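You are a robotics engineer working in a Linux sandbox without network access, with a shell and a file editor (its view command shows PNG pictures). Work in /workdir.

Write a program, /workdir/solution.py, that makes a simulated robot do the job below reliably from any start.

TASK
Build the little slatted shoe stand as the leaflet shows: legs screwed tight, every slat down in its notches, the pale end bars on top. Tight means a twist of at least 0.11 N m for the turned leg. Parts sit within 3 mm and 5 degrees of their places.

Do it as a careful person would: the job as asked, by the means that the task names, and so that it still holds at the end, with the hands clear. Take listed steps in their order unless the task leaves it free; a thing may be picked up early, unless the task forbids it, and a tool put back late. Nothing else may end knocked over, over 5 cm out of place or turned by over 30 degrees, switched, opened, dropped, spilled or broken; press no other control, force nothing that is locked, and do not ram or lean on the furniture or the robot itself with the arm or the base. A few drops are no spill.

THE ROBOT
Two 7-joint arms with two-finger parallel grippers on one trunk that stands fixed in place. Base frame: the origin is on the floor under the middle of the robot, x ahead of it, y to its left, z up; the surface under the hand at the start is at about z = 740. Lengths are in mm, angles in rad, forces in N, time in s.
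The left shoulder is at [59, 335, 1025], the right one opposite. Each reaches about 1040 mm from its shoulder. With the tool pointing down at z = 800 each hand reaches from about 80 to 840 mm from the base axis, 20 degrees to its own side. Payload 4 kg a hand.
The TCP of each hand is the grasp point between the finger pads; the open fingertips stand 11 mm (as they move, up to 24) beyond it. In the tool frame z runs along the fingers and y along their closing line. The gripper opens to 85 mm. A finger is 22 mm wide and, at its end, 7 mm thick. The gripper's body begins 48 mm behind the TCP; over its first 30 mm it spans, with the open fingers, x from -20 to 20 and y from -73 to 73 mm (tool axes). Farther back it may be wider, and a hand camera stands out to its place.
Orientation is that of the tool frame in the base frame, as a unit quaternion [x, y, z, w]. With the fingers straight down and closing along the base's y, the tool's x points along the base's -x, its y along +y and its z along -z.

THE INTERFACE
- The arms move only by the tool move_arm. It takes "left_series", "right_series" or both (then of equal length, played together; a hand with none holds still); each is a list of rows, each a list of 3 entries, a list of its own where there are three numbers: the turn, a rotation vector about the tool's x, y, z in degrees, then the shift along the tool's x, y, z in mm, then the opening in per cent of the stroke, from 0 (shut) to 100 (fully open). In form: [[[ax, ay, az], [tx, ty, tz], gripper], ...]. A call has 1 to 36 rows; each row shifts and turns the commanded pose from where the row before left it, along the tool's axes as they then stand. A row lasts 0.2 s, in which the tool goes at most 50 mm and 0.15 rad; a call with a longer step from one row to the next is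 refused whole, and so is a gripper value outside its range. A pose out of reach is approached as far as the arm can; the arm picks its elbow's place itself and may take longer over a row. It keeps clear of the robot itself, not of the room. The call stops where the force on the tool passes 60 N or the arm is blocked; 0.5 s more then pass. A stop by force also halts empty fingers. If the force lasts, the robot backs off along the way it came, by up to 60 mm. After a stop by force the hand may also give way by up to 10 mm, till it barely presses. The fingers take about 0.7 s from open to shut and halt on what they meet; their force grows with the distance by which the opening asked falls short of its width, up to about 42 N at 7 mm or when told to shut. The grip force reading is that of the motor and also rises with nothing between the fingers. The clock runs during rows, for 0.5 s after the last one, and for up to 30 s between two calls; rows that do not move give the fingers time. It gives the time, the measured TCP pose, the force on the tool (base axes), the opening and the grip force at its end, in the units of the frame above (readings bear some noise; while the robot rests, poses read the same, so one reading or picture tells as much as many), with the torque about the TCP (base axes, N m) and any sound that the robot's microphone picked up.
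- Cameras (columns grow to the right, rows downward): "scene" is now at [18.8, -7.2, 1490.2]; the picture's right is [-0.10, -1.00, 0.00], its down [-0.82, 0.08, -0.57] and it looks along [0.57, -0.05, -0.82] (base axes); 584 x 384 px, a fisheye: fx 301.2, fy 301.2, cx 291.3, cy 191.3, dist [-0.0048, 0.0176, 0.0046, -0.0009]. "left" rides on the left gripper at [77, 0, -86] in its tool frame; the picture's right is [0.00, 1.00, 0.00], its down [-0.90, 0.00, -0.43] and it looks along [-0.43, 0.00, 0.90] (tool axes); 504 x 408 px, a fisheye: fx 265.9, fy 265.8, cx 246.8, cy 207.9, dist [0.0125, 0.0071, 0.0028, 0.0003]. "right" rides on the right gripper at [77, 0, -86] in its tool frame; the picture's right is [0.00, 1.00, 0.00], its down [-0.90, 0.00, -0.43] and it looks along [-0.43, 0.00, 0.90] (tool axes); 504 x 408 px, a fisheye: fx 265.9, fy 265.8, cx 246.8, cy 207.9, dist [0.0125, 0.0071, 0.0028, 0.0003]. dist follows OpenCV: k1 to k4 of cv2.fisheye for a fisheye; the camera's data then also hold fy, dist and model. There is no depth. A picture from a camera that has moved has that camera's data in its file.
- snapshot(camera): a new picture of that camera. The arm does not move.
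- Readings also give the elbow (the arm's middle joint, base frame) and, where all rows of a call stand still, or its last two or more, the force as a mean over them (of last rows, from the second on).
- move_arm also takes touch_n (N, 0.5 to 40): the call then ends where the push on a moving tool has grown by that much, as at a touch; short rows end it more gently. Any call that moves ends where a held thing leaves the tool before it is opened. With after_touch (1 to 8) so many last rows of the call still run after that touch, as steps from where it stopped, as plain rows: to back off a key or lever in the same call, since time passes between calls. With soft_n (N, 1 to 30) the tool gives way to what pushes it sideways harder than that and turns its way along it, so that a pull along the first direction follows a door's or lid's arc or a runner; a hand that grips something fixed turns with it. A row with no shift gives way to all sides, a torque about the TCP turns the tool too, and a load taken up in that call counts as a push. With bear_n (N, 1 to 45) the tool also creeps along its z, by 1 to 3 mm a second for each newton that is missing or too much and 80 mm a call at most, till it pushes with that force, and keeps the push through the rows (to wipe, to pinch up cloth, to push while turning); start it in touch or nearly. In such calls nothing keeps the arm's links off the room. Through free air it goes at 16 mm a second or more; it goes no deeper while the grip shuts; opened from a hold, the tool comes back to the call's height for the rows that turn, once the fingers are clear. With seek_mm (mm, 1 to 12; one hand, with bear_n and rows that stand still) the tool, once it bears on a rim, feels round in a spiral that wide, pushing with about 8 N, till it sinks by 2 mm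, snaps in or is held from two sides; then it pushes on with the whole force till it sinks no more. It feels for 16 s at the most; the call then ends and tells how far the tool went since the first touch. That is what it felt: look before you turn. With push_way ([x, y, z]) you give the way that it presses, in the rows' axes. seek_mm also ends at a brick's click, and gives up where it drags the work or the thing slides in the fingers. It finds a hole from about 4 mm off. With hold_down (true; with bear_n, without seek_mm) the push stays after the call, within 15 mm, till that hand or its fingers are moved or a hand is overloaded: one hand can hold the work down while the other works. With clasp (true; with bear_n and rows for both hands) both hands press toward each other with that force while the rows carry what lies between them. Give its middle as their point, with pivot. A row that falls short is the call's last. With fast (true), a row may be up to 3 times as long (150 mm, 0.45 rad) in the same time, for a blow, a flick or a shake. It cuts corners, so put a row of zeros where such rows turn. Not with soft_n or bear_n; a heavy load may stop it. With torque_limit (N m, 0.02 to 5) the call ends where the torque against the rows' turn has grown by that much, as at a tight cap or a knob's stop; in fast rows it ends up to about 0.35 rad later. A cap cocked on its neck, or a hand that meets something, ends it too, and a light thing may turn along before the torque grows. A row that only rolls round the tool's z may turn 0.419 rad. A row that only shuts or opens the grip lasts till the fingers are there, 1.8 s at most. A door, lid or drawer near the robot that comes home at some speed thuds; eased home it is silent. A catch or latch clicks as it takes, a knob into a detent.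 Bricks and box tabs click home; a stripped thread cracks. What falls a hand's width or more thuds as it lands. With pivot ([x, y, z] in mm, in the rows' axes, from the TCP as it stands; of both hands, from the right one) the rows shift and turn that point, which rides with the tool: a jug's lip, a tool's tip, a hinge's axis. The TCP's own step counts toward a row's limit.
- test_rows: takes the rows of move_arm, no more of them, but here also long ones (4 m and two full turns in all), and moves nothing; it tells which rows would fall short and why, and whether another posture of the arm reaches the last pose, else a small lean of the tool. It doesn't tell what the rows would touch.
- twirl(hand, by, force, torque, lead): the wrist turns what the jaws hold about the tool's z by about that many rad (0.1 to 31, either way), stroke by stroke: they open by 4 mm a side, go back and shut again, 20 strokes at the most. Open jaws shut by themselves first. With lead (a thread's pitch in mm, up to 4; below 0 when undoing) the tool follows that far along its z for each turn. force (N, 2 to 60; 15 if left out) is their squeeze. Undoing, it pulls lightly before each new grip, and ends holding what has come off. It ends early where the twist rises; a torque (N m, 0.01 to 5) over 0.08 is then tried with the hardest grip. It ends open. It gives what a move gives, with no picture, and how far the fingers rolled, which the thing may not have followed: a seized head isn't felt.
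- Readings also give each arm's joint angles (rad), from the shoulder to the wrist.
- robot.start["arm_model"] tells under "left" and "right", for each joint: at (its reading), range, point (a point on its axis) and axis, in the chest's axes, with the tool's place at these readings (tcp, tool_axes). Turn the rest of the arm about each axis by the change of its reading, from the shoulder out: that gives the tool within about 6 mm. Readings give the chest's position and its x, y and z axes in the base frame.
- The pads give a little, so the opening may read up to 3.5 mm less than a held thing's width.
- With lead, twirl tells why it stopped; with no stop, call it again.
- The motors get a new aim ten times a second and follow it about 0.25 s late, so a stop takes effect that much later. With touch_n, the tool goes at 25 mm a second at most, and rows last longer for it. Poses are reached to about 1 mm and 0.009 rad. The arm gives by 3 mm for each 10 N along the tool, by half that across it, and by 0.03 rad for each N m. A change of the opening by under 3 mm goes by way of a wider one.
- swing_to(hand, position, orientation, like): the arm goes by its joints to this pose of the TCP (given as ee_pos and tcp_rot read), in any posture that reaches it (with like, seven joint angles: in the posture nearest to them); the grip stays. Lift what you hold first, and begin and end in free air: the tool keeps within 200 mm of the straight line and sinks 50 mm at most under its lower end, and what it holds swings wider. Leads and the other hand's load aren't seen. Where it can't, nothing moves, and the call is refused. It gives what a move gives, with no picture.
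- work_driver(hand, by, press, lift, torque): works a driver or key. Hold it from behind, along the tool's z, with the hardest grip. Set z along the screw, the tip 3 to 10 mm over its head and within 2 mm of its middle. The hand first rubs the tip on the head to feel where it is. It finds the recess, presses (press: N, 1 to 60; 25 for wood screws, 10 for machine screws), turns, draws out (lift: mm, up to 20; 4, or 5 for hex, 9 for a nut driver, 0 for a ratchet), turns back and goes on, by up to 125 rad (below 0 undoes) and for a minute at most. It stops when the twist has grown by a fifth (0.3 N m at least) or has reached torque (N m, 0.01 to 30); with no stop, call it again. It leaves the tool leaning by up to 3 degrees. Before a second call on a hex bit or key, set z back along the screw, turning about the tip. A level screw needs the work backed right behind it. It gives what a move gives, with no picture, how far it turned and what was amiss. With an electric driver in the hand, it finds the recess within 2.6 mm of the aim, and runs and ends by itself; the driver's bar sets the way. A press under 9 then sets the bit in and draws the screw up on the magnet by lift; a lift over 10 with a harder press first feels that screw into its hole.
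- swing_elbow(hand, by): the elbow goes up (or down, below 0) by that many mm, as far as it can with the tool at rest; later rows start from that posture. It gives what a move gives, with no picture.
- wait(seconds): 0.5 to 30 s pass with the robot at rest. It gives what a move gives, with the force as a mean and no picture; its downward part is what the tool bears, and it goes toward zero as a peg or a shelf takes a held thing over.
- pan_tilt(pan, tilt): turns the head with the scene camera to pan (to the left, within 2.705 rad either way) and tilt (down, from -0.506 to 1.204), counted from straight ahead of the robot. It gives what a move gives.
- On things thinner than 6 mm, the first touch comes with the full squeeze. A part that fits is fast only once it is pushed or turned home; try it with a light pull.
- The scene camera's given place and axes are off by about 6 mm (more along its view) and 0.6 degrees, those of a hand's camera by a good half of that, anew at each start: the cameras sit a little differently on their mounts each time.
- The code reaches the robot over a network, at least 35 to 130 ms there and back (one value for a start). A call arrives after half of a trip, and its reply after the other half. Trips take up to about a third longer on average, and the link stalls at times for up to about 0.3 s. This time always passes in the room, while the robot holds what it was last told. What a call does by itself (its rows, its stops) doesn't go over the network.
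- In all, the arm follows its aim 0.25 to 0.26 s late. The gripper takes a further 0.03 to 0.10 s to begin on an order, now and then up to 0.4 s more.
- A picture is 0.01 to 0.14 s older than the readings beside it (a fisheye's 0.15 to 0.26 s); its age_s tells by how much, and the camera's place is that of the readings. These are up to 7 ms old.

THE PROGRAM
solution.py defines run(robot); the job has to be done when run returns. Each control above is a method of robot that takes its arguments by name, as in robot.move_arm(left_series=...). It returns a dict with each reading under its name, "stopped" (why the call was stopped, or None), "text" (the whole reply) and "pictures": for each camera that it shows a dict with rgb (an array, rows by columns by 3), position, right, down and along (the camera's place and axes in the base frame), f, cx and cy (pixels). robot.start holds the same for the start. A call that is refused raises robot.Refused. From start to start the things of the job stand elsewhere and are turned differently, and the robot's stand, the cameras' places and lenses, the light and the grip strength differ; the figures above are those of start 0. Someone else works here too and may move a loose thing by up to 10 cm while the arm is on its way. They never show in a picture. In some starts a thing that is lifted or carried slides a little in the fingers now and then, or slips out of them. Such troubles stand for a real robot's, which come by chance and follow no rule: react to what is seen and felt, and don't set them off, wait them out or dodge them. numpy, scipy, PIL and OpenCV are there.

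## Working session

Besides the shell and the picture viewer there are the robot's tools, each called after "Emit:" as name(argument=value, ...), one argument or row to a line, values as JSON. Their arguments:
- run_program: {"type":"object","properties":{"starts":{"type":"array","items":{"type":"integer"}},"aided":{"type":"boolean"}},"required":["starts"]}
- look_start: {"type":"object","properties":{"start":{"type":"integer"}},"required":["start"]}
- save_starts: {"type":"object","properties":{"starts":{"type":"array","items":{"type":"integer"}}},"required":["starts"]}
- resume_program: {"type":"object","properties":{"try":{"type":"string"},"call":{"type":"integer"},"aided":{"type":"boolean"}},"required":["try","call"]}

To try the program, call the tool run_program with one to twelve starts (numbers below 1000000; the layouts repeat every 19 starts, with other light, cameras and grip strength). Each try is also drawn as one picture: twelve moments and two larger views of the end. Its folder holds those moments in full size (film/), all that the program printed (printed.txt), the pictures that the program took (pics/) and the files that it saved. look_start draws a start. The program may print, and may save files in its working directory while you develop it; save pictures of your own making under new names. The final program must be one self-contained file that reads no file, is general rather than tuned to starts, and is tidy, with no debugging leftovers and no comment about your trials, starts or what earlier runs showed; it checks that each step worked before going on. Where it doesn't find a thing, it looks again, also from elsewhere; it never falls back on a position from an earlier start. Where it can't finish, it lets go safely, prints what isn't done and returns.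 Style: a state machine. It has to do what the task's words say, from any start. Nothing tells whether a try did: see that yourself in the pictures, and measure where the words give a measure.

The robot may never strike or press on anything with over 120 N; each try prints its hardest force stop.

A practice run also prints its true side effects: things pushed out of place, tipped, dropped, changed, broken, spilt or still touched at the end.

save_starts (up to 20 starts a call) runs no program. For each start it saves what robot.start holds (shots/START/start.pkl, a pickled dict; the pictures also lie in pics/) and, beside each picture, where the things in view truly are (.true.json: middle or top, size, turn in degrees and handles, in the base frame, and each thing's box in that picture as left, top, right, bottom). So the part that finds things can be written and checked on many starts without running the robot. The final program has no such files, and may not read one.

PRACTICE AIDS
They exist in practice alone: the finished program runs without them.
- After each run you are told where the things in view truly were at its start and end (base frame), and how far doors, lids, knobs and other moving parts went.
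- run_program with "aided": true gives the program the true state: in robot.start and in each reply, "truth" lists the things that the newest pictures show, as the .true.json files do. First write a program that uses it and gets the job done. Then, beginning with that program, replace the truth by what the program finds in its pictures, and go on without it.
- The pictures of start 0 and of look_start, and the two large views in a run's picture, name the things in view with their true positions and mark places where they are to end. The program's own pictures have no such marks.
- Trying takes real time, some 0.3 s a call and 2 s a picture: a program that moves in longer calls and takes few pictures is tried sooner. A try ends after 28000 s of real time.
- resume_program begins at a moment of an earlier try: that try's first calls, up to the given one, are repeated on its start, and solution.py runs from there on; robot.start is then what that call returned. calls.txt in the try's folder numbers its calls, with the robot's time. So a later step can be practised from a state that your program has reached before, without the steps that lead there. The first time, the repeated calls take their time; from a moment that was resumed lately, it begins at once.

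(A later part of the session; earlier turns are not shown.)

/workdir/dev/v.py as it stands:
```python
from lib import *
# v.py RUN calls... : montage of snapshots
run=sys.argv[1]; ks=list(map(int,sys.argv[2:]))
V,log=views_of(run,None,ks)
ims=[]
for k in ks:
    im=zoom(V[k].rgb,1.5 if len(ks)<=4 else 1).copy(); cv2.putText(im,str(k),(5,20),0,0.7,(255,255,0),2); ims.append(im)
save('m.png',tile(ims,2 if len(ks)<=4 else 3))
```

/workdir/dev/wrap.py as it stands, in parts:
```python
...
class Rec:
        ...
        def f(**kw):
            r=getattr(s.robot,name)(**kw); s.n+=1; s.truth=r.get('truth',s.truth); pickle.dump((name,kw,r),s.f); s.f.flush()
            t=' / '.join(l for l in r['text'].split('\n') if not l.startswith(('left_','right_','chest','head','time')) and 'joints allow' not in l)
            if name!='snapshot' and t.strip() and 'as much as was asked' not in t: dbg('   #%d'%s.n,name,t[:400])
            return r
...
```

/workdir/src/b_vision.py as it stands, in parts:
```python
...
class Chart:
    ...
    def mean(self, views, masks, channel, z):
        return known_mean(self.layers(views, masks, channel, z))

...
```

Emit:
run_program(
  starts=[8,2,4,5,10,11,12,16],
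  aided=true,
)

```text
start 8: the program ran to its end; ended at 901 s after 451 calls; force stops 0; side effects: none; picture: runs/013_start8/film.png
truly, at the start (base frame, mm): notched rail middle [730.0, -426.0, 760.0], turned 2.0 degrees; pale end bar middle [671.0, -292.0, 755.0], turned 0.0 degrees; notched rail middle [550.0, -552.0, 758.0], turned 15.0 degrees; pale end bar middle [671.0, -354.0, 755.0], turned 0.0 degrees; slat middle [692.0, 388.0, 756.0], turned -152.0 degrees; slat middle [448.0, 240.0, 756.0], turned 72.0 degrees; slat middle [597.0, 334.0, 756.0], turned 175.0 degrees; slat middle [493.0, 152.0, 756.0], turned 114.0 degrees; slat middle [488.0, 54.0, 756.0], turned -90.0 degrees; slat middle [455.0, -19.0, 756.0], turned 95.0 degrees; slat middle [488.0, -78.0, 756.0], turned -90.0 degrees; slat middle [488.0, -144.0, 756.0], turned -90.0 degrees; slat middle [488.0, -210.0, 756.0], turned -90.0 degrees; slat middle [488.0, -276.0, 756.0], turned -90.0 degrees; slat middle [488.0, -342.0, 756.0], turned -90.0 degrees; turned leg middle [514.0, 316.0, 828.0], turned 179.0 degrees
truly, at the end (base frame, mm): notched rail middle [730.0, -426.0, 760.0], turned 2.0 degrees; pale end bar middle [517.0, -277.0, 755.0], turned 0.0 degrees; notched rail middle [550.0, -552.0, 758.0], turned 15.0 degrees; pale end bar middle [671.0, -354.0, 755.0], turned 0.0 degrees; slat middle [692.0, 388.0, 756.0], turned -152.0 degrees; slat middle [448.0, 240.0, 756.0], turned 72.0 degrees; slat middle [597.0, 334.0, 756.0], turned 175.0 degrees; slat middle [627.0, -43.0, 789.0], turned 83.0 degrees; slat middle [639.0, 57.0, 789.0], turned -97.0 degrees; slat middle [634.0, 7.0, 789.0], turned 83.0 degrees; slat middle [529.0, -121.0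, 756.0], turned 169.0 degrees; slat middle [622.0, -92.0, 789.0], turned -97.0 degrees; slat middle [464.0, -456.0, 756.0], turned 0.0 degrees; slat middle [616.0, -142.0, 789.0], turned -97.0 degrees; slat middle [488.0, -342.0, 756.0], turned -90.0 degrees; turned leg middle [663.0, 296.0, 828.0], turned 56.0 degrees
[   260 s] insert: lower slat 1 stops short of the notches' floor
[   321 s] grasp: the fingers shut at 0 mm, not at 26 mm
[   426 s] insert: lower slat 3 stops short of the notches' floor
[   600 s] drawing the frame by [-24.  24.] mm
[   838 s] set_down: the spot isn't free
[   845 s] set_down: the spot isn't free
[   851 s] set_down: the spot isn't free
[   856 s] set_down: the spot isn't free
[   861 s] set_down: the spot isn't free
[   866 s] set_down: the spot isn't free
[   871 s] set_down: the spot isn't free
[   876 s] set_down: the spot isn't free
[   883 s] set_down: the spot isn't free
[   890 s] set_down: the spot isn't free
[   901 s] not done: leg 1, leg 2, leg 3, rail 1, rail 2, upper slat 1, upper sla

start 2: the program ran to its end; ended at 1285 s after 505 calls; force stops 0; side effects: none; picture: runs/013_start2/film.png
truly, at the start (base frame, mm): notched rail middle [541.0, -418.0, 760.0], turned 0.0 degrees; pale end bar middle [621.0, -292.0, 755.0], turned 0.0 degrees; notched rail middle [524.0, -538.0, 759.0], turned -10.0 degrees; pale end bar middle [621.0, -354.0, 755.0], turned 0.0 degrees; slat middle [500.0, 359.0, 756.0], turned -55.0 degrees; slat middle [374.0, 293.0, 756.0], turned 161.0 degrees; slat middle [438.0, 186.0, 756.0], turned -90.0 degrees; slat middle [409.0, 125.0, 756.0], turned 110.0 degrees; slat middle [438.0, 54.0, 756.0], turned -90.0 degrees; slat middle [438.0, -12.0, 756.0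], turned -90.0 degrees; slat middle [438.0, -78.0, 756.0], turned -90.0 degrees; slat middle [410.0, -132.0, 756.0], turned 103.0 degrees; slat middle [438.0, -210.0, 756.0], turned -90.0 degrees; slat middle [438.0, -276.0, 756.0], turned -90.0 degrees; slat middle [438.0, -342.0, 756.0], turned -90.0 degrees; turned leg middle [605.0, 364.0, 828.0], turned 27.0 degrees
truly, at the end (base frame, mm): notched rail middle [558.0, -61.0, 918.0], turned -92.0 degrees; pale end bar middle [625.0, 87.0, 936.0], turned -3.0 degrees; notched rail middle [678.0, -67.0, 918.0], turned 88.0 degrees; pale end bar middle [611.0, -213.0, 936.0], turned -3.0 degrees; slat middle [623.0, 46.0, 931.0], turned -93.0 degrees; slat middle [621.0, 2.0, 931.0], turned 87.0 degrees; slat middle [617.0, -86.0, 931.0], turned -93.0 degrees; slat middle [619.0, -41.0, 931.0], turned 87.0 degrees; slat middle [622.0, 36.0, 789.0], turned -92.0 degrees; slat middle [620.0, -14.0, 789.0], turned -92.0 degrees; slat middle [617.0, -64.0, 789.0], turned -92.0 degrees; slat middle [616.0, -114.0, 789.0], turned 88.0 degrees; slat middle [614.0, -164.0, 789.0], turned -92.0 degrees; slat middle [614.0, -173.0, 931.0], turned -93.0 degrees; slat middle [616.0, -130.0, 931.0], turned -93.0 degrees; turned leg middle [552.0, -211.0, 869.0], turned -65.0 degrees
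[   269 s] grasp: the fingers shut at 0 mm, not at 26 mm
[  1285 s] the shoe stand is built

start 4: the program ran to its end; ended at 2225 s after 1082 calls; force stops 0; side effects: none; picture: runs/013_start4/film.png
truly, at the start (base frame, mm): notched rail middle [441.0, -419.0, 760.0], turned 0.0 degrees; pale end bar middle [521.0, -292.0, 755.0], turned 0.0 degrees; notched rail middle [441.0, -484.0, 760.0], turned 0.0 degrees; pale end bar middle [521.0, -354.0, 755.0], turned 0.0 degrees; slat middle [349.0, 379.0, 756.0], turned 92.0 degrees; slat middle [338.0, 252.0, 756.0], turned -90.0 degrees; slat middle [324.0, 209.0, 756.0], turned 86.0 degrees; slat middle [338.0, 120.0, 756.0], turned -90.0 degrees; slat middle [351.0, 53.0, 756.0], turned -84.0 degrees; slat middle [338.0, -12.0, 756.0], turned -90.0 degrees; slat middle [338.0, -78.0, 756.0], turned -90.0 degrees; slat middle [338.0, -144.0, 756.0], turned -90.0 degrees; slat middle [338.0, -210.0, 756.0], turned -90.0 degrees; slat middle [338.0, -276.0, 756.0], turned -90.0 degrees; slat middle [338.0, -342.0, 756.0], turned -90.0 degrees; turned leg middle [458.0, 191.0, 828.0], turned 86.0 degrees
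truly, at the end (base frame, mm): notched rail middle [576.0, -65.0, 918.0], turned 89.0 degrees; pale end bar middle [519.0, 87.0, 936.0], turned -1.0 degrees; notched rail middle [455.0, -62.0, 918.0], turned -91.0 degrees; pale end bar middle [513.0, -213.0, 936.0], turned -1.0 degrees; slat middle [517.0, 2.0, 931.0], turned 88.0 degrees; slat middle [515.0, -85.0, 931.0], turned -92.0 degrees; slat middle [517.0, -41.0, 931.0], turned 88.0 degrees; slat middle [518.0, 46.0, 931.0], turned 88.0 degrees; slat middle [518.0, 37.0, 789.0], turned -91.0 degrees; slat middle [517.0, -14.0, 789.0], turned -91.0 degrees; slat middle [514.0, -113.0, 789.0], turned -91.0 degrees; slat middle [513.0, -163.0, 789.0], turned -91.0 degrees; slat middle [516.0, -64.0, 789.0], turned -91.0 degrees; slat middle [513.0, -173.0, 931.0], turned -92.0 degrees; slat middle [514.0, -129.0, 931.0], turned 88.0 degrees; turned leg middle [572.0, -215.0, 869.0], turned -25.0 degrees
[   495 s] insert: the leg has slid too far in the fingers
[  1086 s] insert: upper slat 1 stops short of the notches' floor
[  1125 s] insert: upper slat 6 stops short of the notches' floor
[  1286 s] insert: upper slat 1 stops short of the notches' floor
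[  1396 s] insert: upper slat 1 doesn't go in
[  1480 s] insert: upper slat 1 doesn't go in
[  1708 s] grasp: the fingers met something on the way down
[  1768 s] grasp: the fingers met something on the way down
[  1860 s] grasp: the fingers met something on the way down
[  1958 s] measure: the slat slipped out of the right hand
[  2020 s] grasp: the fingers met something on the way down
[  2225 s] the shoe stand is built

start 5: the program ran to its end; ended at 1750 s after 763 calls; force stops 0; side effects: none; picture: runs/013_start5/film.png
truly, at the start (base frame, mm): notched rail middle [491.0, -369.0, 760.0], turned 0.0 degrees; pale end bar middle [571.0, -242.0, 755.0], turned 0.0 degrees; notched rail middle [491.0, -434.0, 760.0], turned 0.0 degrees; pale end bar middle [571.0, -304.0, 755.0], turned 0.0 degrees; slat middle [392.0, 461.0, 751.0], turned -90.0 degrees; slat middle [388.0, 302.0, 756.0], turned -90.0 degrees; slat middle [388.0, 236.0, 756.0], turned -90.0 degrees; slat middle [388.0, 170.0, 756.0], turned -90.0 degrees; slat middle [388.0, 104.0, 756.0], turned -90.0 degrees; slat middle [388.0, 38.0, 756.0], turned -90.0 degrees; slat middle [388.0, -28.0, 756.0], turned -90.0 degrees; slat middle [388.0, -94.0, 756.0], turned -90.0 degrees; slat middle [388.0, -160.0, 756.0], turned -90.0 degrees; slat middle [388.0, -226.0, 756.0], turned -90.0 degrees; slat middle [550.0, -520.0, 747.0], turned 96.0 degrees; turned leg middle [511.0, 268.0, 828.0], turned -19.0 degrees
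truly, at the end (base frame, mm): notched rail middle [504.0, -14.0, 918.0], turned -92.0 degrees; pale end bar middle [569.0, 135.0, 936.0], turned -2.0 degrees; notched rail middle [624.0, -17.0, 918.0], turned 88.0 degrees; pale end bar middle [561.0, -165.0, 936.0], turned -2.0 degrees; slat middle [563.0, -37.0, 931.0], turned -92.0 degrees; slat middle [568.0, 95.0, 931.0], turned -92.0 degrees; slat middle [567.0, 85.0, 789.0], turned -91.0 degrees; slat middle [564.0, 6.0, 931.0], turned -92.0 degrees; slat middle [565.0, 50.0, 931.0], turned -92.0 degrees; slat middle [565.0, 35.0, 789.0], turned -91.0 degrees; slat middle [562.0, -81.0, 931.0], turned -92.0 degrees; slat middle [563.0, -65.0, 789.0], turned -92.0 degrees; slat middle [562.0, -115.0, 789.0], turned -92.0 degrees; slat middle [564.0, -15.0, 789.0], turned -92.0 degrees; slat middle [561.0, -125.0, 931.0], turned 88.0 degrees; turned leg middle [628.0, 133.0, 869.0], turned -20.0 degrees
[   128 s] grasp: the fingers met something on the way down
[   309 s] insert: lower slat 3 stops short of the notches' floor
[  1175 s] insert: the slat slipped out of the right hand
[  1238 s] grasp: the fingers met something on the way down
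[  1333 s] grasp: the fingers met something on the way down
[  1678 s] insert: the stand isn't where it was
[  1750 s] the shoe stand is built

start 10: the program ran to its end; ended at 1747 s after 794 calls; force stops 0; side effects: none; picture: runs/013_start10/film.png
truly, at the start (base frame, mm): notched rail middle [591.0, -369.0, 760.0], turned 0.0 degrees; pale end bar middle [655.0, -232.0, 755.0], turned 170.0 degrees; notched rail middle [591.0, -434.0, 760.0], turned 0.0 degrees; pale end bar middle [671.0, -304.0, 755.0], turned 0.0 degrees; slat middle [415.0, 353.0, 756.0], turned 13.0 degrees; slat middle [553.0, 494.0, 747.0], turned -112.0 degrees; slat middle [693.0, 396.0, 756.0], turned 87.0 degrees; slat middle [488.0, 170.0, 756.0], turned -90.0 degrees; slat middle [526.0, 313.0, 756.0], turned -82.0 degrees; slat middle [506.0, 94.0, 756.0], turned -96.0 degrees; slat middle [488.0, -28.0, 756.0], turned -90.0 degrees; slat middle [488.0, -94.0, 756.0], turned -90.0 degrees; slat middle [488.0, -160.0, 756.0], turned -90.0 degrees; slat middle [488.0, -226.0, 756.0], turned -90.0 degrees; slat middle [488.0, -292.0, 756.0], turned -90.0 degrees; turned leg middle [521.0, 221.0, 828.0], turned 128.0 degrees
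truly, at the end (base frame, mm): notched rail middle [584.0, 2.0, 918.0], turned -93.0 degrees; pale end bar middle [653.0, 149.0, 936.0], turned -2.0 degrees; notched rail middle [705.0, -4.0, 918.0], turned 87.0 degrees; pale end bar middle [637.0, -151.0, 936.0], turned -3.0 degrees; slat middle [647.0, 21.0, 931.0], turned -92.0 degrees; slat middle [644.0, -24.0, 931.0], turned -93.0 degrees; slat middle [650.0, 100.0, 789.0], turned 87.0 degrees; slat middle [648.0, 64.0, 931.0], turned -93.0 degrees; slat middle [650.0, 109.0, 931.0], turned 87.0 degrees; slat middle [645.0, -1.0, 789.0], turned -93.0 degrees; slat middle [648.0, 49.0, 789.0], turned -93.0 degrees; slat middle [643.0, -51.0, 789.0], turned -93.0 degrees; slat middle [640.0, -101.0, 789.0], turned -93.0 degrees; slat middle [640.0, -112.0, 931.0], turned -93.0 degrees; slat middle [642.0, -67.0, 931.0], turned -93.0 degrees; turned leg middle [592.0, 152.0, 869.0], turned 126.0 degrees
[   128 s] grasp: the fingers shut at 0 mm, not at 26 mm
[   347 s] drawing the frame by [-24.  12.] mm
[   371 s] drawing the frame by [-4.  0.] mm
[  1270 s] measure: the slat slipped out of the left hand
[  1436 s] insert: upper slat 6 stops short of the notches' floor
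[  1747 s] the shoe stand is built

start 11: the program ran to its end; ended at 1225 s after 433 calls; force stops 0; side effects: none; picture: runs/013_start11/film.png
truly, at the start (base frame, mm): notched rail middle [441.0, -419.0, 760.0], turned 0.0 degrees; pale end bar middle [521.0, -292.0, 755.0], turned 0.0 degrees; notched rail middle [495.0, -564.0, 757.0], turned -164.0 degrees; pale end bar middle [521.0, -354.0, 755.0], turned 0.0 degrees; slat middle [338.0, 318.0, 756.0], turned -90.0 degrees; slat middle [304.0, 408.0, 754.0], turned 112.0 degrees; slat middle [338.0, 186.0, 756.0], turned -90.0 degrees; slat middle [538.0, 208.0, 756.0], turned -6.0 degrees; slat middle [363.0, 88.0, 756.0], turned 175.0 degrees; slat middle [338.0, -12.0, 756.0], turned -90.0 degrees; slat middle [338.0, -78.0, 756.0], turned -90.0 degrees; slat middle [338.0, -144.0, 756.0], turned -90.0 degrees; slat middle [338.0, -210.0, 756.0], turned -90.0 degrees; slat middle [338.0, -276.0, 756.0], turned -90.0 degrees; slat middle [345.0, -352.0, 756.0], turned -103.0 degrees; turned leg middle [630.0, 341.0, 828.0], turned -173.0 degrees
truly, at the end (base frame, mm): notched rail middle [574.0, -67.0, 918.0], turned 88.0 degrees; pale end bar middle [717.0, -368.0, 755.0], turned 0.0 degrees; notched rail middle [454.0, -61.0, 918.0], turned -92.0 degrees; pale end bar middle [521.0, -354.0, 755.0], turned 0.0 degrees; slat middle [338.0, 318.0, 756.0], turned -90.0 degrees; slat middle [304.0, 409.0, 754.0], turned 111.0 degrees; slat middle [518.0, 36.0, 789.0], turned -92.0 degrees; slat middle [538.0, 208.0, 756.0], turned -6.0 degrees; slat middle [366.0, 111.0, 756.0], turned -180.0 degrees; slat middle [516.0, -14.0, 789.0], turned -93.0 degrees;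 slat middle [512.0, -114.0, 789.0], turned -92.0 degrees; slat middle [510.0, -163.0, 789.0], turned -92.0 degrees; slat middle [514.0, -63.0, 789.0], turned -92.0 degrees; slat middle [337.0, -277.0, 756.0], turned -89.0 degrees; slat middle [345.0, -352.0, 756.0], turned -103.0 degrees; turned leg middle [567.0, -216.0, 869.0], turned 95.0 degrees
[   992 s] grasp: the slat slipped out of the right hand
[  1041 s] lower slat 2 is not in its place
[  1041 s] no slat can be brought to its place
[  1115 s] no slat can be brought to its place
[  1189 s] no slat can be brought to its place
[  1225 s] not done: lower slat 2, upper slat 1, upper slat 2, upper slat 3, uppe

start 12: the program ran to its end; ended at 1861 s after 870 calls; force stops 0; side effects: none; picture: runs/013_start12/film.png
truly, at the start (base frame, mm): notched rail middle [491.0, -269.0, 760.0], turned 0.0 degrees; pale end bar middle [571.0, -142.0, 755.0], turned 0.0 degrees; notched rail middle [518.0, -407.0, 756.0], turned -174.0 degrees; pale end bar middle [571.0, -204.0, 755.0], turned 0.0 degrees; slat middle [350.0, 510.0, 756.0], turned -100.0 degrees; slat middle [553.0, 327.0, 756.0], turned 66.0 degrees; slat middle [388.0, 336.0, 756.0], turned -90.0 degrees; slat middle [388.0, 270.0, 756.0], turned -90.0 degrees; slat middle [369.0, 188.0, 756.0], turned 84.0 degrees; slat middle [388.0, 138.0, 756.0], turned -90.0 degrees; slat middle [388.0, 72.0, 756.0], turned -90.0 degrees; slat middle [374.0, -5.0, 756.0], turned -87.0 degrees; slat middle [388.0, -60.0, 756.0], turned -90.0 degrees; slat middle [372.0, -104.0, 756.0], turned 89.0 degrees; slat middle [349.0, -161.0, 756.0], turned 98.0 degrees; turned leg middle [545.0, 617.0, 819.0], turned -25.0 degrees
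truly, at the end (base frame, mm): notched rail middle [507.0, 82.0, 918.0], turned -91.0 degrees; pale end bar middle [571.0, 231.0, 936.0], turned 179.0 degrees; notched rail middle [628.0, 80.0, 918.0], turned 89.0 degrees; pale end bar middle [564.0, -69.0, 936.0], turned -1.0 degrees; slat middle [568.0, 146.0, 931.0], turned -91.0 degrees; slat middle [569.0, 181.0, 789.0], turned 89.0 degrees; slat middle [569.0, 191.0, 931.0], turned -90.0 degrees; slat middle [568.0, 103.0, 931.0], turned -91.0 degrees; slat middle [567.0, 81.0, 789.0], turned 89.0 degrees; slat middle [569.0, 131.0, 789.0], turned -91.0 degrees; slat middle [566.0, 31.0, 789.0], turned -91.0 degrees; slat middle [565.0, -19.0, 789.0], turned -91.0 degrees; slat middle [567.0, 59.0, 931.0], turned -91.0 degrees; slat middle [566.0, -28.0, 931.0], turned 89.0 degrees; slat middle [567.0, 14.0, 931.0], turned -91.0 degrees; turned leg middle [505.0, -67.0, 869.0], turned -84.0 degrees
[  1156 s] insert: upper slat 1 stops short of the notches' floor
[  1208 s] grasp: the fingers met something on the way down
[  1406 s] insert: upper slat 6 doesn't go in
[  1568 s] insert: upper slat 6 doesn't go in
[  1861 s] the shoe stand is built

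start 16: the program ran to its end; ended at 1746 s after 779 calls; force stops 0; side effects: none; picture: runs/013_start16/film.png
truly, at the start (base frame, mm): notched rail middle [591.0, -418.0, 760.0], turned 0.0 degrees; pale end bar middle [671.0, -292.0, 755.0], turned 0.0 degrees; notched rail middle [598.0, -559.0, 757.0], turned 164.0 degrees; pale end bar middle [671.0, -354.0, 755.0], turned 0.0 degrees; slat middle [586.0, 271.0, 756.0], turned -100.0 degrees; slat middle [694.0, 373.0, 756.0], turned 104.0 degrees; slat middle [492.0, 417.0, 753.0], turned -72.0 degrees; slat middle [488.0, 120.0, 756.0], turned -90.0 degrees; slat middle [488.0, 54.0, 756.0], turned -90.0 degrees; slat middle [488.0, -12.0, 756.0], turned -90.0 degrees; slat middle [488.0, -78.0, 756.0], turned -90.0 degrees; slat middle [488.0, -144.0, 756.0], turned -90.0 degrees; slat middle [488.0, -210.0, 756.0], turned -90.0 degrees; slat middle [488.0, -276.0, 756.0], turned -90.0 degrees; slat middle [488.0, -342.0, 756.0], turned -90.0 degrees; turned leg middle [466.0, 252.0, 828.0], turned -7.0 degrees
truly, at the end (base frame, mm): notched rail middle [585.0, -42.0, 918.0], turned -90.0 degrees; pale end bar middle [671.0, -292.0, 755.0], turned 0.0 degrees; notched rail middle [706.0, -42.0, 918.0], turned 90.0 degrees; pale end bar middle [671.0, -354.0, 755.0], turned 0.0 degrees; slat middle [640.0, 201.0, 756.0], turned -90.0 degrees; slat middle [646.0, -108.0, 931.0], turned 90.0 degrees; slat middle [415.0, 292.0, 756.0], turned 0.0 degrees; slat middle [644.0, 68.0, 931.0], turned -90.0 degrees; slat middle [644.0, 59.0, 789.0], turned -90.0 degrees; slat middle [645.0, 9.0, 789.0], turned -90.0 degrees; slat middle [645.0, -41.0, 789.0], turned -90.0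 degrees; slat middle [645.0, -91.0, 789.0], turned -90.0 degrees; slat middle [646.0, -141.0, 789.0], turned -90.0 degrees; slat middle [646.0, -152.0, 931.0], turned -90.0 degrees; slat middle [644.0, -64.0, 931.0], turned -90.0 degrees; turned leg middle [584.0, 108.0, 869.0], turned -4.0 degrees
[   168 s] insert: the slat slipped out of the right hand
[   336 s] drawing the frame by [-24.  28.] mm
[   380 s] insert: the leg has slid too far in the fingers
[  1066 s] insert: the slat slipped out of the right hand
[  1216 s] insert: upper slat 6 stops short of the notches' floor
[  1386 s] insert: upper slat 6 doesn't go in
[  1690 s] insert: upper slat 5 doesn't go in
[  1698 s] set_down: the spot isn't free
[  1705 s] set_down: the spot isn't free
[  1710 s] set_down: the spot isn't free
[  1716 s] set_down: the spot isn't free
[  1722 s] set_down: the spot isn't free
[  1728 s] set_down: the spot isn't free
[  1734 s] set_down: the spot isn't free
[  1746 s] not done: upper slat 4, upper slat 5, end bar 1, end bar 2
```

```bash
cd /workdir && python dev/s.py 013 '>>(?!a )' | cut -c1-250
```

```text
10 #49 l lower slat 5 o12 l-0 >>grasp: the fingers shut at 0 mm, n
10 #169 l lower slat 5 o12 l-0 M.85(0.6,0.6,0.2,-0) 6.1 2.2 V.92(0.4,0.7,-0.3|0.0,-1.3,-0.3) >>drawing the frame by [-24.  12.] m >>drawing the frame by [-4.  0.] mm
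10 #471 l upper slat 6 o-12 l-0 M.91(-0.4,-0.5,0.2,0) 6.6 6.5 6.3 5.9 M.85(0.8,-0.8,-0.7,3) M.87(0.1,-0.6,-4.2,0) 7.1 >>measure: the slat slipped out of t
10 #540 l upper slat 6 o-12 l-0 M.90(-0.3,-0.9,0.3,0) 7.6 6.9 5.5 6.1 M.86(0.1,-0.6,0.1,0) 8.8 8.7 9.4 9.4 M.79(0.3,-0.8,-0.3,-0) 10.1 9.9 4.9 !5.0 >>insert: upper slat 6 stops short o >>a slat is set down to be taken ane
10 #765 l end bar 2 o0 l-0 M.86(-0.5,0.4,0.1,0) 2.2 V.98(-0.9,-0.3,0.3|-0.1,-0.8,0.2) >>the shoe stand is built
11 #347 r upper slat 1 o-12 l-0 >>grasp: the slat slipped out of the >>lower slat 2 is not in its place >>no slat can be brought to its plac >>no slat can be brought to its plac >>no slat can be brought to its plac >>not done: lower slat 2, upper sla
12 #344 r upper slat 1 o-12 l-0 M.78(1.0,0.8,1.2,-0) 8.1 6.9 7.0 7.2 M.75(-0.3,1.2,0.0,-0) 6.7 9.0 7.3 7.0 M.77(0.2,0.8,-0.0,0) 7.1 8.4 8.5 6.8 M.76(0.2,1.1,-0.0,0) 8.3 8.3 8.5 3.6 4.3 >>insert: upper slat 1 stops short o >>a slat is set down to be t
12 #466 r upper slat 1 o12 l-0 >>grasp: the fingers met something o
12 #497 l upper slat 6 o-12 l-0 M.83(-0.4,-0.7,0.3,0) 6.6 6.4 7.8 6.5 M.83(0.1,-0.5,0.3,0) 8.6 8.4 8.3 8.1 M.86(0.1,-0.5,0.1,-0) 8.4 8.2 8.0 8.2 M.78(-0.2,-0.7,0.0,-0) 8.4 6.4 8.3 7.9 >>insert: upper slat 6 doesn't go in >>a slat is set down to be ta
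12 #601 l upper slat 6 o-12 l-0 M.88(0.3,-0.5,0.2,0) 7.7 6.2 6.2 7.6 M.90(-0.1,-0.6,0.1,0) 6.8 7.3 8.0 7.2 M.89(-0.3,-0.6,-0.0,0) 7.8 7.7 7.3 7.4 M.91(0.9,-0.8,-0.0,0) 6.5 7.7 7.9 5.7 >>insert: upper slat 6 doesn't go in >>a slat is set down to be ta
12 #842 r end bar 2 o12 l-30 M.84(0.0,0.6,0.4,0) 2.8 V.98(-0.3,0.4,0.4|0.0,-0.0,-0.1) >>the shoe stand is built
16 #66 r lower slat 1 o-12 l-0 M.98(0.6,-0.3,0.3,0) >>insert: the slat slipped out of th
16 #159 r lower slat 4 o-12 l-0 M.98(0.1,-0.2,0.3,0) 2.6 V.92(0.0,0.0,-0.6|0.1,0.0,0.6) >>drawing the frame by [-24.  28.] m
16 #187 l leg 4 o0 l-0 M.84(-0.3,-0.9,-12.7,-0) >>insert: the leg has slid too far i >>a leg is set down to be taken anew
16 #379 r upper slat 1 o-12 l-0 M.99(0.3,-0.4,0.2,0) >>insert: the slat slipped out of th
16 #413 l upper slat 6 o12 l-0 M.80(-0.6,0.9,0.2,-0) 6.2 6.4 7.2 M.87(0.0,0.7,0.2,-0) 6.2 9.8 8.4 8.4 M.94(-0.5,0.5,0.0,-0) 4.3 5.3 >>insert: upper slat 6 stops short o >>a slat is set down to be taken ane
16 #476 l upper slat 6 o-12 l-0 M.97(0.3,-1.1,0.3,0) 8.8 8.8 9.9 9.3 M.77(-0.0,-0.7,-0.1,-0) 9.8 9.2 9.4 9.1 M.78(0.1,-0.0,-0.3,-0) 11.3 11.8 11.4 7.2 M.99(0.1,-0.8,-3.5,-1) 4.8 5.8 9.9 9.8 5.0 6.0 >>insert: upper slat 6 doesn't go in >>a slat is set
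16 #654 l upper slat 5 o-4 l10 M.96(1.1,-0.3,0.1,-0) 6.6 6.4 6.2 6.8 M.86(-0.7,-0.5,-0.1,0) 6.2 6.1 10.9 10.2 M.75(0.6,-0.5,-0.0,-0) 9.2 11.3 13.6 12.1 M.77(-0.6,-0.8,-0.0,-0) 12.6 13.4 13.4 8.6 >>insert: upper slat 5 doesn't go in >>set_down: the sp
t2 #133 r lower slat 2 o-12 l-0 >>grasp: the fingers shut at 0 mm, n
t2 #477 r end bar 2 o-8 l20 M.80(0.1,-0.3,0.1,0) 2.5 V.00(-0.5,-0.3,0.6|-0.1,-0.2,-0.1) >>the shoe stand is built
t4 #214 r leg 3 o0 l-0 M.82(-0.3,0.1,1.7,0) >>insert: the leg has slid too far i >>a leg is set down to be taken anew
t4 #344 r upper slat 1 o-12 l-0 M.96(0.8,0.6,0.4,0) 7.2 8.2 8.1 7.2 M.98(-0.3,0.9,0.2,0) 7.1 8.1 7.9 8.0 M.94(0.0,0.8,-4.0,5) 8.8 7.7 7.6 9.4 M.93(0.2,1.0,-0.0,0) 4.6 5.1 >>insert: upper slat 1 stops short o >>a slat is set down to be taken ane
t4 #434 r upper slat 6 o12 l-0 M.97(-0.2,0.3,0.2,-0) 5.0 4.6 >>insert: upper slat 6 stops short o >>a slat is set down to be taken ane
t4 #455 r upper slat 1 o-12 l-0 M.98(-0.9,0.6,0.1,-0) 7.4 6.2 7.1 7.2 M.95(-0.0,1.1,0.1,-0) 7.1 6.3 7.3 6.2 M.95(0.3,0.5,0.1,-0) 9.7 7.3 8.8 6.1 M.91(-0.1,1.3,-0.1,0) 9.1 9.2 4.2 4.9 >>insert: upper slat 1 stops short o >>a slat is set down to be tak
t4 #555 r upper slat 1 o-12 l-0 M.98(0.3,0.9,0.3,0) M.99(-0.1,1.0,0.1,-0) 7.6 7.5 7.9 7.6 M.00(0.0,0.9,0.1,0) M.00(0.0,0.9,0.0,-0) 6.9 7.7 8.0 7.8 >>insert: upper slat 1 doesn't go in >>a slat is set down to be taken ane
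t4 #621 r upper slat 1 o-12 l-0 M.91(0.7,1.2,0.3,0) M.88(-0.1,1.3,-0.0,0) M.89(-0.1,1.2,-0.1,0) M.93(0.2,1.1,-0.0,0) 7.8 8.8 8.1 7.1 >>insert: upper slat 1 doesn't go in >>a slat is set down to be taken ane
t4 #797 l upper slat 5 o-12 l-0 >>grasp: the fingers met something o
t4 #828 r upper slat 5 o12 l-0 >>grasp: the fingers met something o
t4 #876 l upper slat 4 o12 l-0 >>grasp: the fingers met something o
t4 #907 r upper slat 4 o12 l-0 M.96(-0.1,-0.3,0.3,-0) 7.9 5.8 6.4 6.5 >>measure: the slat slipped out of t
t4 #962 l upper slat 4 o12 l-0 >>grasp: the fingers met something o
t4 #1054 r end bar 2 o0 l-0 M.80(-0.8,0.5,0.3,0) 2.2 V.99(-0.4,-0.7,0.5|0.0,-0.4,-0.2) >>the shoe stand is built
t5 #49 l lower slat 5 o12 l-0 >>grasp: the fingers met something o
t5 #115 r lower slat 3 o12 l-0 M.79(0.4,0.5,0.1,-0) 7.2 6.9 7.2 7.0 M.80(-0.1,0.6,-0.2,0) 7.4 8.4 8.8 4.9 5.1 >>insert: lower slat 3 stops short o >>a slat is set down to be taken ane
t5 #402 r upper slat 2 o-12 l-0 M.91(-0.5,0.7,-0.2,0) 5.5 5.8 7.0 5.8 M.80(0.2,0.7,-0.1,0) 6.6 6.5 6.7 7.5 M.79(-0.3,0.9,-0.1,-0) >>insert: the slat slipped out of th
t5 #482 l upper slat 6 o-12 l-0 >>grasp: the fingers met something o
t5 #531 l upper slat 5 o-12 l-0 >>grasp: the fingers met something o
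t5 #718 l end bar 2 o0 l-0 M.85(-0.0,-0.4,0.4,0) >>insert: the stand isn't where it w >>a end bar is set down to be taken 
t5 #735 l end bar 2 o0 l-0 M.82(0.4,-0.1,0.3,0) 2.8 V.97(-0.9,-0.4,1.5|-0.0,0.2,-0.3) >>the shoe stand is built
t8 #76 r lower slat 1 o-12 l-0 M.93(-0.0,-0.7,0.1,-0) 6.6 5.0 6.0 9.7 5.2 6.1 M.94(-0.3,-0.8,-0.2,0) 9.1 9.9 8.6 9.7 M.94(-0.1,-1.1,-0.2,0) 4.7 5.7 >>insert: lower slat 1 stops short o >>a slat is set down to be taken ane
t8 #168 r lower slat 3 o12 l-0 >>grasp: the fingers shut at 0 mm, n
t8 #201 r lower slat 3 o-12 l-0 M.98(0.3,1.4,0.0,-0) 8.6 9.2 8.8 4.3 5.3 >>insert: lower slat 3 stops short o >>a slat is set down to be taken ane
t8 #287 r lower slat 3 o12 l-0 M.00(0.0,-0.7,0.1,0) 5.7 6.2 6.4 7.0 M.98(0.2,-0.5,0.1,0) 7.1 M.98(-0.3,-0.7,0.1,0) 7.1 2.2 V.92(-0.2,-0.1,-2.3|-0.1,0.2,0.2) >>drawing the frame by [-24.  24.] m
t8 #406 l leg>spot o0 l-0 M.89(-1.1,0.0,2.0,-0) >>set_down: the spot isn't free >>set_down: the spot isn't free >>set_down: the spot isn't free >>set_down: the spot isn't free >>set_down: the spot isn't free >>set_down: the spot isn't free >>set_down
```

```bash
cd /workdir && cat > dev/d.sh <<'E'
#!/bin/bash
# d.sh RUN FROM TO: compact debug lines
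awk -v a=$2 -v b=$3 '{ if (match($0,/#[0-9]+/)) n=substr($0,RSTART+1,RLENGTH-1)+0; if (n>=a && n<=b) print }' /workdir/runs/$1/debug.txt | grep -v "${4:-seat rail}" | sed 's/truth (\(.*\), \[.*/truth \1/; s/tool-goal/d/; s/  */ /g; s/\.0\b//g' | cut -c1-190
E
chmod +x dev/d.sh; dev/d.sh 013_start12 497 545
```

```text
 #497 fit frame 0.76 n1464 568.1 80.7 787 | 88.9 0.1 0 moved 0.08 -0.21 0.00 | 0.00 0.00 0.01
 still lower slat 2 True 0.54 n120
>> #497 loose: 5 x slat, 0 x leg, 0 x rail, 2 x end bar
== #497 t=1252 real=1264 choose 
== #497 t=1252 real=1265 look left slat -> upper slat 6 part 387.7 268 756 | -0 -0 -0 grasp -12 -0 20 | 180 -0 0 open 48
 #499 fit slat 0.78 n64 388 269.3 755.6 | 0.5 0.1 -0.4 moved 0.33 1.31 -0.43 | -0.42 0.06 0.51
 #499 fit slat 0.79 n64 388.2 269.3 756 | 0.5 -0 -0 moved 0.15 0.03 -0.00 | -0.00 -0.00 -0.02
 #499 fit slat 0.93 n64 388.6 269.1 756 | 0.1 -0 -0 moved 0.43 -0.24 -0.00 | 0.00 -0.00 -0.39
== #499 t=1264 real=1270 grasp 
 #502 feel False d [ 0.21 -0.15 0.1 ] rot [-0.11 0.11 0.43] F [ 0.8 0.4 -0.9] T [ 0.03 0.02 -0.02] z 776.1 stretch 326 q7 -16/-21
== #504 t=1273 real=1276 measure 
 #505 measure 0.83 -11.5 0.7 -19.9 | -179.7 0.2 0 change -0.36 -0.74 0.27 | 0.00 0.12 0.25 mid [388.73 268.15 786.37] truth [388, 269, 786], -90
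== #505 t=1273 real=1277 insert 
 #507 as_before 0.74 -11.5 0 -19.9 | -180 0.2 0 change -0.55 -0.60 -0.19 | 0.00 0.64 0.26 mid [571. 191.73 945.71] truth [571, 192, 945], -91
 #507 fit frame 0.76 n351 567.6 79.8 787 | 88.9 0.1 0 moved -0.85 0.44 0.00 | 0.00 0.00 0.04
 #507 fit rail 0.77 n70 507.3 81.4 918.2 | -91.4 -0.1 -0.1 moved 0.41 -0.44 0.18 | -0.13 -0.04 -0.23
 #507 fit rail 0.83 n107 628.1 78.8 918.3 | 89.2 0.1 0 moved 0.08 -0.21 0.36 | 0.03 0.00 0.13
 #510 feel True d [0.93 0.79 9.62] rot [-0.11 0.11 -0.07] F [ 0.2 -0.5 -0.5] T [0.02 0. 0. ] z 955.3 stretch 568 q7 -17/-25
 #512 as_before 0.72 -11.5 0 -19.9 | -180 0.2 0 change -0.49 -0.54 -0.10 | 0.00 0.47 0.30 mid [570.6 191.43 944.21] truth [570, 192, 944], -91
 #512 fit frame 0.79 n352 567.7 80 787 | 88.9 0.1 0 moved 0.13 -0.11 0.00 | 0.00 -0.00 -0.03
 #512 fit rail 0.75 n65 507.4 81.3 918.1 | -91.5 -0.1 -0.1 moved 0.22 -0.07 0.07 | -0.12 -0.02 -0.06
 #512 fit rail 0.82 n107 628.2 79 918.4 | 89.2 0.1 0.1 moved 0.09 -0.06 0.39 | 0.06 -0.00 0.01
 #515 feel True d [0.03 0.95 9.42] rot [ 0. -0. 0.17] F [0. 1. 0.4] T [ 0.02 0.08 -0.06] z 955.1 stretch 568 q7 -17/-25
 #517 as_before 0.74 -11.5 0 -19.9 | -180 0.2 0 change -0.54 -0.57 -0.09 | 0.00 0.30 0.32 mid [570.87 189.93 945.39] truth [570, 190, 945], -91
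 #517 fit frame 0.81 n359 567.5 79.8 787 | 88.9 0.1 0 moved -0.17 0.20 0.00 | 0.00 -0.00 -0.04
 #517 fit rail 0.78 n68 507.2 81.1 918 | -91.6 -0.1 -0.1 moved 0.04 0.09 0.03 | -0.13 -0.03 -0.05
 #517 fit rail 0.84 n108 628 78.8 918.3 | 89.2 0.1 0 moved 0.02 0.00 0.35 | 0.03 -0.00 0.02
 #520 feel True d [ 0.69 0.24 10.81] rot [-0.11 -0. 0.04] F [ 0.8 -0.3 1.2] T [-0.01 0.02 0. ] z 956.5 stretch 569 q7 -17/-25
 #522 as_before 0.73 -11.5 0 -19.9 | -180 0.2 0 change -0.65 -0.79 -0.09 | 0.00 0.46 0.30 mid [570.57 189.73 945.29] truth [570, 190, 945], -91
 #522 fit frame 0.81 n359 567.5 79.7 787 | 88.9 0.1 0 moved -0.07 0.07 0.00 | -0.00 -0.00 0.02
 #522 fit rail 0.78 n67 507.1 81.1 918 | -91.6 -0.1 -0.1 moved -0.03 -0.12 0.04 | -0.13 -0.02 -0.03
 #522 fit rail 0.83 n108 628 78.8 918.4 | 89.2 0 0.1 moved 0.02 -0.04 0.42 | 0.04 -0.01 0.01
 #525 feel True d [0.51 1.68 9.51] rot [-0.11 -0. 0.05] F [-0.2 0. -1. ] T [-0.04 0.05 0. ] z 955.2 stretch 568 q7 -17/-25
== #526 t=1304 real=1304 measure 
 #528 measure 0.83 -11.6 0.5 -19.6 | -179.8 0.3 0 change 0.15 -0.50 0.29 | 0.00 0.10 0.18 mid [389.23 267.85 787.53] truth [389, 268, 787], -90
== #528 t=1308 real=1307 insert 
 #530 as_before 0.71 -11.6 0 -19.6 | -180 0.3 0 change -0.69 -0.51 -0.10 | 0.00 0.45 0.26 mid [569.99 190.23 944.12] truth [570, 190, 944], -91
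 #530 fit frame 0.73 n354 567.2 79.4 787 | 88.8 0.1 0 moved -0.35 0.23 0.00 | 0.00 -0.00 -0.05
 #530 fit rail 0.74 n63 506.7 80.2 918.2 | -91.7 -0.1 -0.1 moved 0.63 -0.13 0.15 | -0.10 -0.02 -0.02
 #530 fit rail 0.80 n109 627.9 78.7 918.6 | 89.2 0 0.1 moved 0.31 -0.11 0.65 | 0.07 -0.03 0.03
 #533 feel True d [-0.15 0.56 11.62] rot [ 0.12 0.13 -0.24] F [-0.8 0.3 0.1] T [-0.02 0.05 0. ] z 957 stretch 567 q7 -18/-26
 #535 as_before 0.74 -11.6 -0 -19.6 | -180 0.3 0 change -0.63 -0.47 -0.08 | 0.00 0.38 0.31 mid [569.73 189.75 945.04] truth [569, 190, 944], -90
 #535 fit frame 0.78 n358 567.4 79.6 787 | 88.9 0.1 0 moved 0.22 -0.19 0.00 | -0.00 -0.00 0.06
 #535 fit rail 0.76 n67 507 80.4 918 | -91.6 -0.1 -0.1 moved -0.06 0.12 -0.02 | -0.13 -0.01 0.03
 #535 fit rail 0.82 n111 628 78.9 918.3 | 89.2 0.1 0.1 moved -0.05 0.09 0.36 | 0.04 0.01 -0.03
 #538 feel True d [-0.05 0.25 11.41] rot [ 0.12 0.13 -0.23] F [-0.8 -0.2 0.4] T [-0.02 0.05 -0.01] z 956.8 stretch 568 q7 -18/-26
 #540 as_before 0.71 -11.6 0 -19.6 | -180 0.3 0 change -0.36 -0.40 -0.10 | 0.00 0.18 0.20 mid [569.33 188.85 944.44] truth [569, 189, 944], -90
 #540 fit frame 0.80 n362 567.4 79.9 787 | 88.9 0.1 0 moved 0.28 0.03 0.00 | -0.00 -0.00 -0.02
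 #540 fit rail 0.75 n67 507.1 80.7 918 | -91.6 -0.1 -0.2 moved -0.01 0.14 0.02 | -0.14 -0.03 0.02
 #540 fit rail 0.81 n110 627.9 79.1 918.3 | 89.2 0.1 0 moved -0.08 0.08 0.29 | 0.03 0.01 -0.01
 #543 feel True d [ 0.52 0.1 11.31] rot [ 0. 0.02 -0.18] F [-0.2 0. -0.2] T [-0.01 0.08 0.03] z 956.7 stretch 567 q7 -18/-26
 #545 as_before 0.74 -11.6 0 -19.6 | -180 0.3 0 change 0.19 -0.57 -0.00 | 0.00 0.76 0.29 mid [567.95 189.88 943.9 ] truth [568, 190, 943], -91
 #545 fit frame 0.80 n361 567.3 79.7 787 | 88.8 0.1 0 moved -0.19 0.09 0.00 | 0.00 -0.00 -0.04
 #545 fit rail 0.79 n66 506.8 80.4 918.1 | -91.6 -0.1 -0.1 moved 0.14 -0.17 0.08 | -0.12 -0.02 0.01
 #545 fit rail 0.82 n112 627.9 78.9 918.4 | 89.2 0 0.1 moved 0.05 -0.06 0.45 | 0.05 -0.01 0.03
```

```bash
cd /workdir/dev && OMP_NUM_THREADS=1 python v.py 013_start12 505 507 535 560
```

```text
Traceback (most recent call last):
  File "/workdir/dev/v.py", line 7, in <module>
    im=zoom(V[k].rgb,1.5 if len(ks)<=4 else 1).copy(); cv2.putText(im,str(k),(5,20),0,0.7,(255,255,0),2); ims.append(im)
            ~^^^
KeyError: 560
```

```bash
cd /workdir/dev && cat > t22.py <<'E'
import re,glob,sys,numpy as np
np.set_printoptions(precision=2,suppress=True,linewidth=200)
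for run in sorted(glob.glob('/workdir/runs/01[23]*')):
    D={}
    arm=part=None; first=False; res={}
    for l in open(run+'/debug.txt'):
        m=re.match(r'== #(\d+) t=\d+ real=\d+ look (\w+) (slat|rail|end bar|leg) -> (\S+)',l)
        if m: arm,part=m.group(2),m.group(3); first=m.group(4) in('upper','lower')
        m=re.match(r'\s+#\d+ measure (\S+) (\S+) (\S+) (\S+) \| (\S+) .* mid \[(.*?)\] truth \(\[(.*?)\]',l)
        if m and part!='leg':
            D.setdefault((arm,part),[]).append(float(m.group(3)))
        m=re.match(r'== #\d+ t=\d+ real=\d+ (\w+)',l)
        if m: st=m.group(1)
        m=re.match(r'\s+#\d+ feel (\w+) tool-goal \[\s*(\S+)\s+(\S+)\s+([^\]\s]+)',l)
        if m and st=='insert' and first: res.setdefault(arm,[]).append(float(m.group(4))<8.4); first=False
    for arm in ('left','right'):
        print(run[-11:],arm.ljust(5),' '.join('%s %.2f+-%.2f(%d)'%(p[:4],np.mean(D[arm,p]),np.std(D[arm,p]),len(D[arm,p])) for p in('slat','rail','end bar') if (arm,p) in D),' first-try',sum(res.get(arm,[])),'/',len(res.get(arm,[])))
E
python t22.py
```

```text
/012_start0 left  slat -0.04+-0.36(8) end  0.20+-0.00(1)  first-try 5 / 5
/012_start0 right slat -0.45+-0.15(6) rail -0.58+-0.10(5) end  -0.27+-0.12(3)  first-try 4 / 6
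/012_start1 left  slat 0.40+-0.20(8)  first-try 8 / 8
/012_start1 right slat 1.05+-0.35(4) rail 0.45+-0.35(2) end  0.80+-0.14(3)  first-try 1 / 3
012_start15 left  slat 0.65+-0.32(15) end  0.20+-0.00(1)  first-try 9 / 11
012_start15 right slat 0.20+-0.00(1) rail -0.22+-0.13(6) end  0.20+-0.08(3)  first-try 0 / 1
/012_start8 left    first-try 0 / 0
/012_start8 right   first-try 0 / 0
013_start10 left  slat 0.59+-0.20(14) end  -0.40+-0.00(1)  first-try 2 / 8
013_start10 right slat -0.82+-0.15(5) rail -0.70+-0.14(6) end  -0.75+-0.15(2)  first-try 4 / 5
013_start11 left  slat 0.42+-0.42(6)  first-try 2 / 5
013_start11 right rail 0.52+-0.19(5) end  0.60+-0.00(1)  first-try 0 / 0
013_start12 left  slat 0.52+-0.27(19)  first-try 6 / 12
013_start12 right slat -0.90+-0.24(5) rail -0.89+-0.16(8) end  -0.60+-0.08(3)  first-try 1 / 2
013_start16 left  slat 0.58+-0.32(13)  first-try 2 / 5
013_start16 right slat 0.27+-0.15(9) rail 0.37+-0.05(3)  first-try 6 / 7
/013_start2 left  slat 0.38+-0.46(6)  first-try 4 / 5
/013_start2 right slat -0.13+-0.35(6) rail -0.10+-0.10(2) end  0.10+-0.14(3)  first-try 5 / 6
/013_start4 left  slat 0.69+-0.34(8)  first-try 4 / 7
/013_start4 right slat -0.90+-0.37(25) rail -0.90+-0.00(2) end  -0.67+-0.17(3)  first-try 3 / 10
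/013_start5 left  slat 0.10+-0.10(2) end  0.25+-0.15(2)  first-try 2 / 2
/013_start5 right slat -0.17+-0.53(19) rail -0.50+-0.14(3) end  -0.15+-0.05(2)  first-try 7 / 11
/013_start8 left  slat 0.10+-0.00(1)  first-try 0 / 1
/013_start8 right slat 0.17+-0.85(10) end  0.80+-0.20(2)  first-try 0 / 6
```

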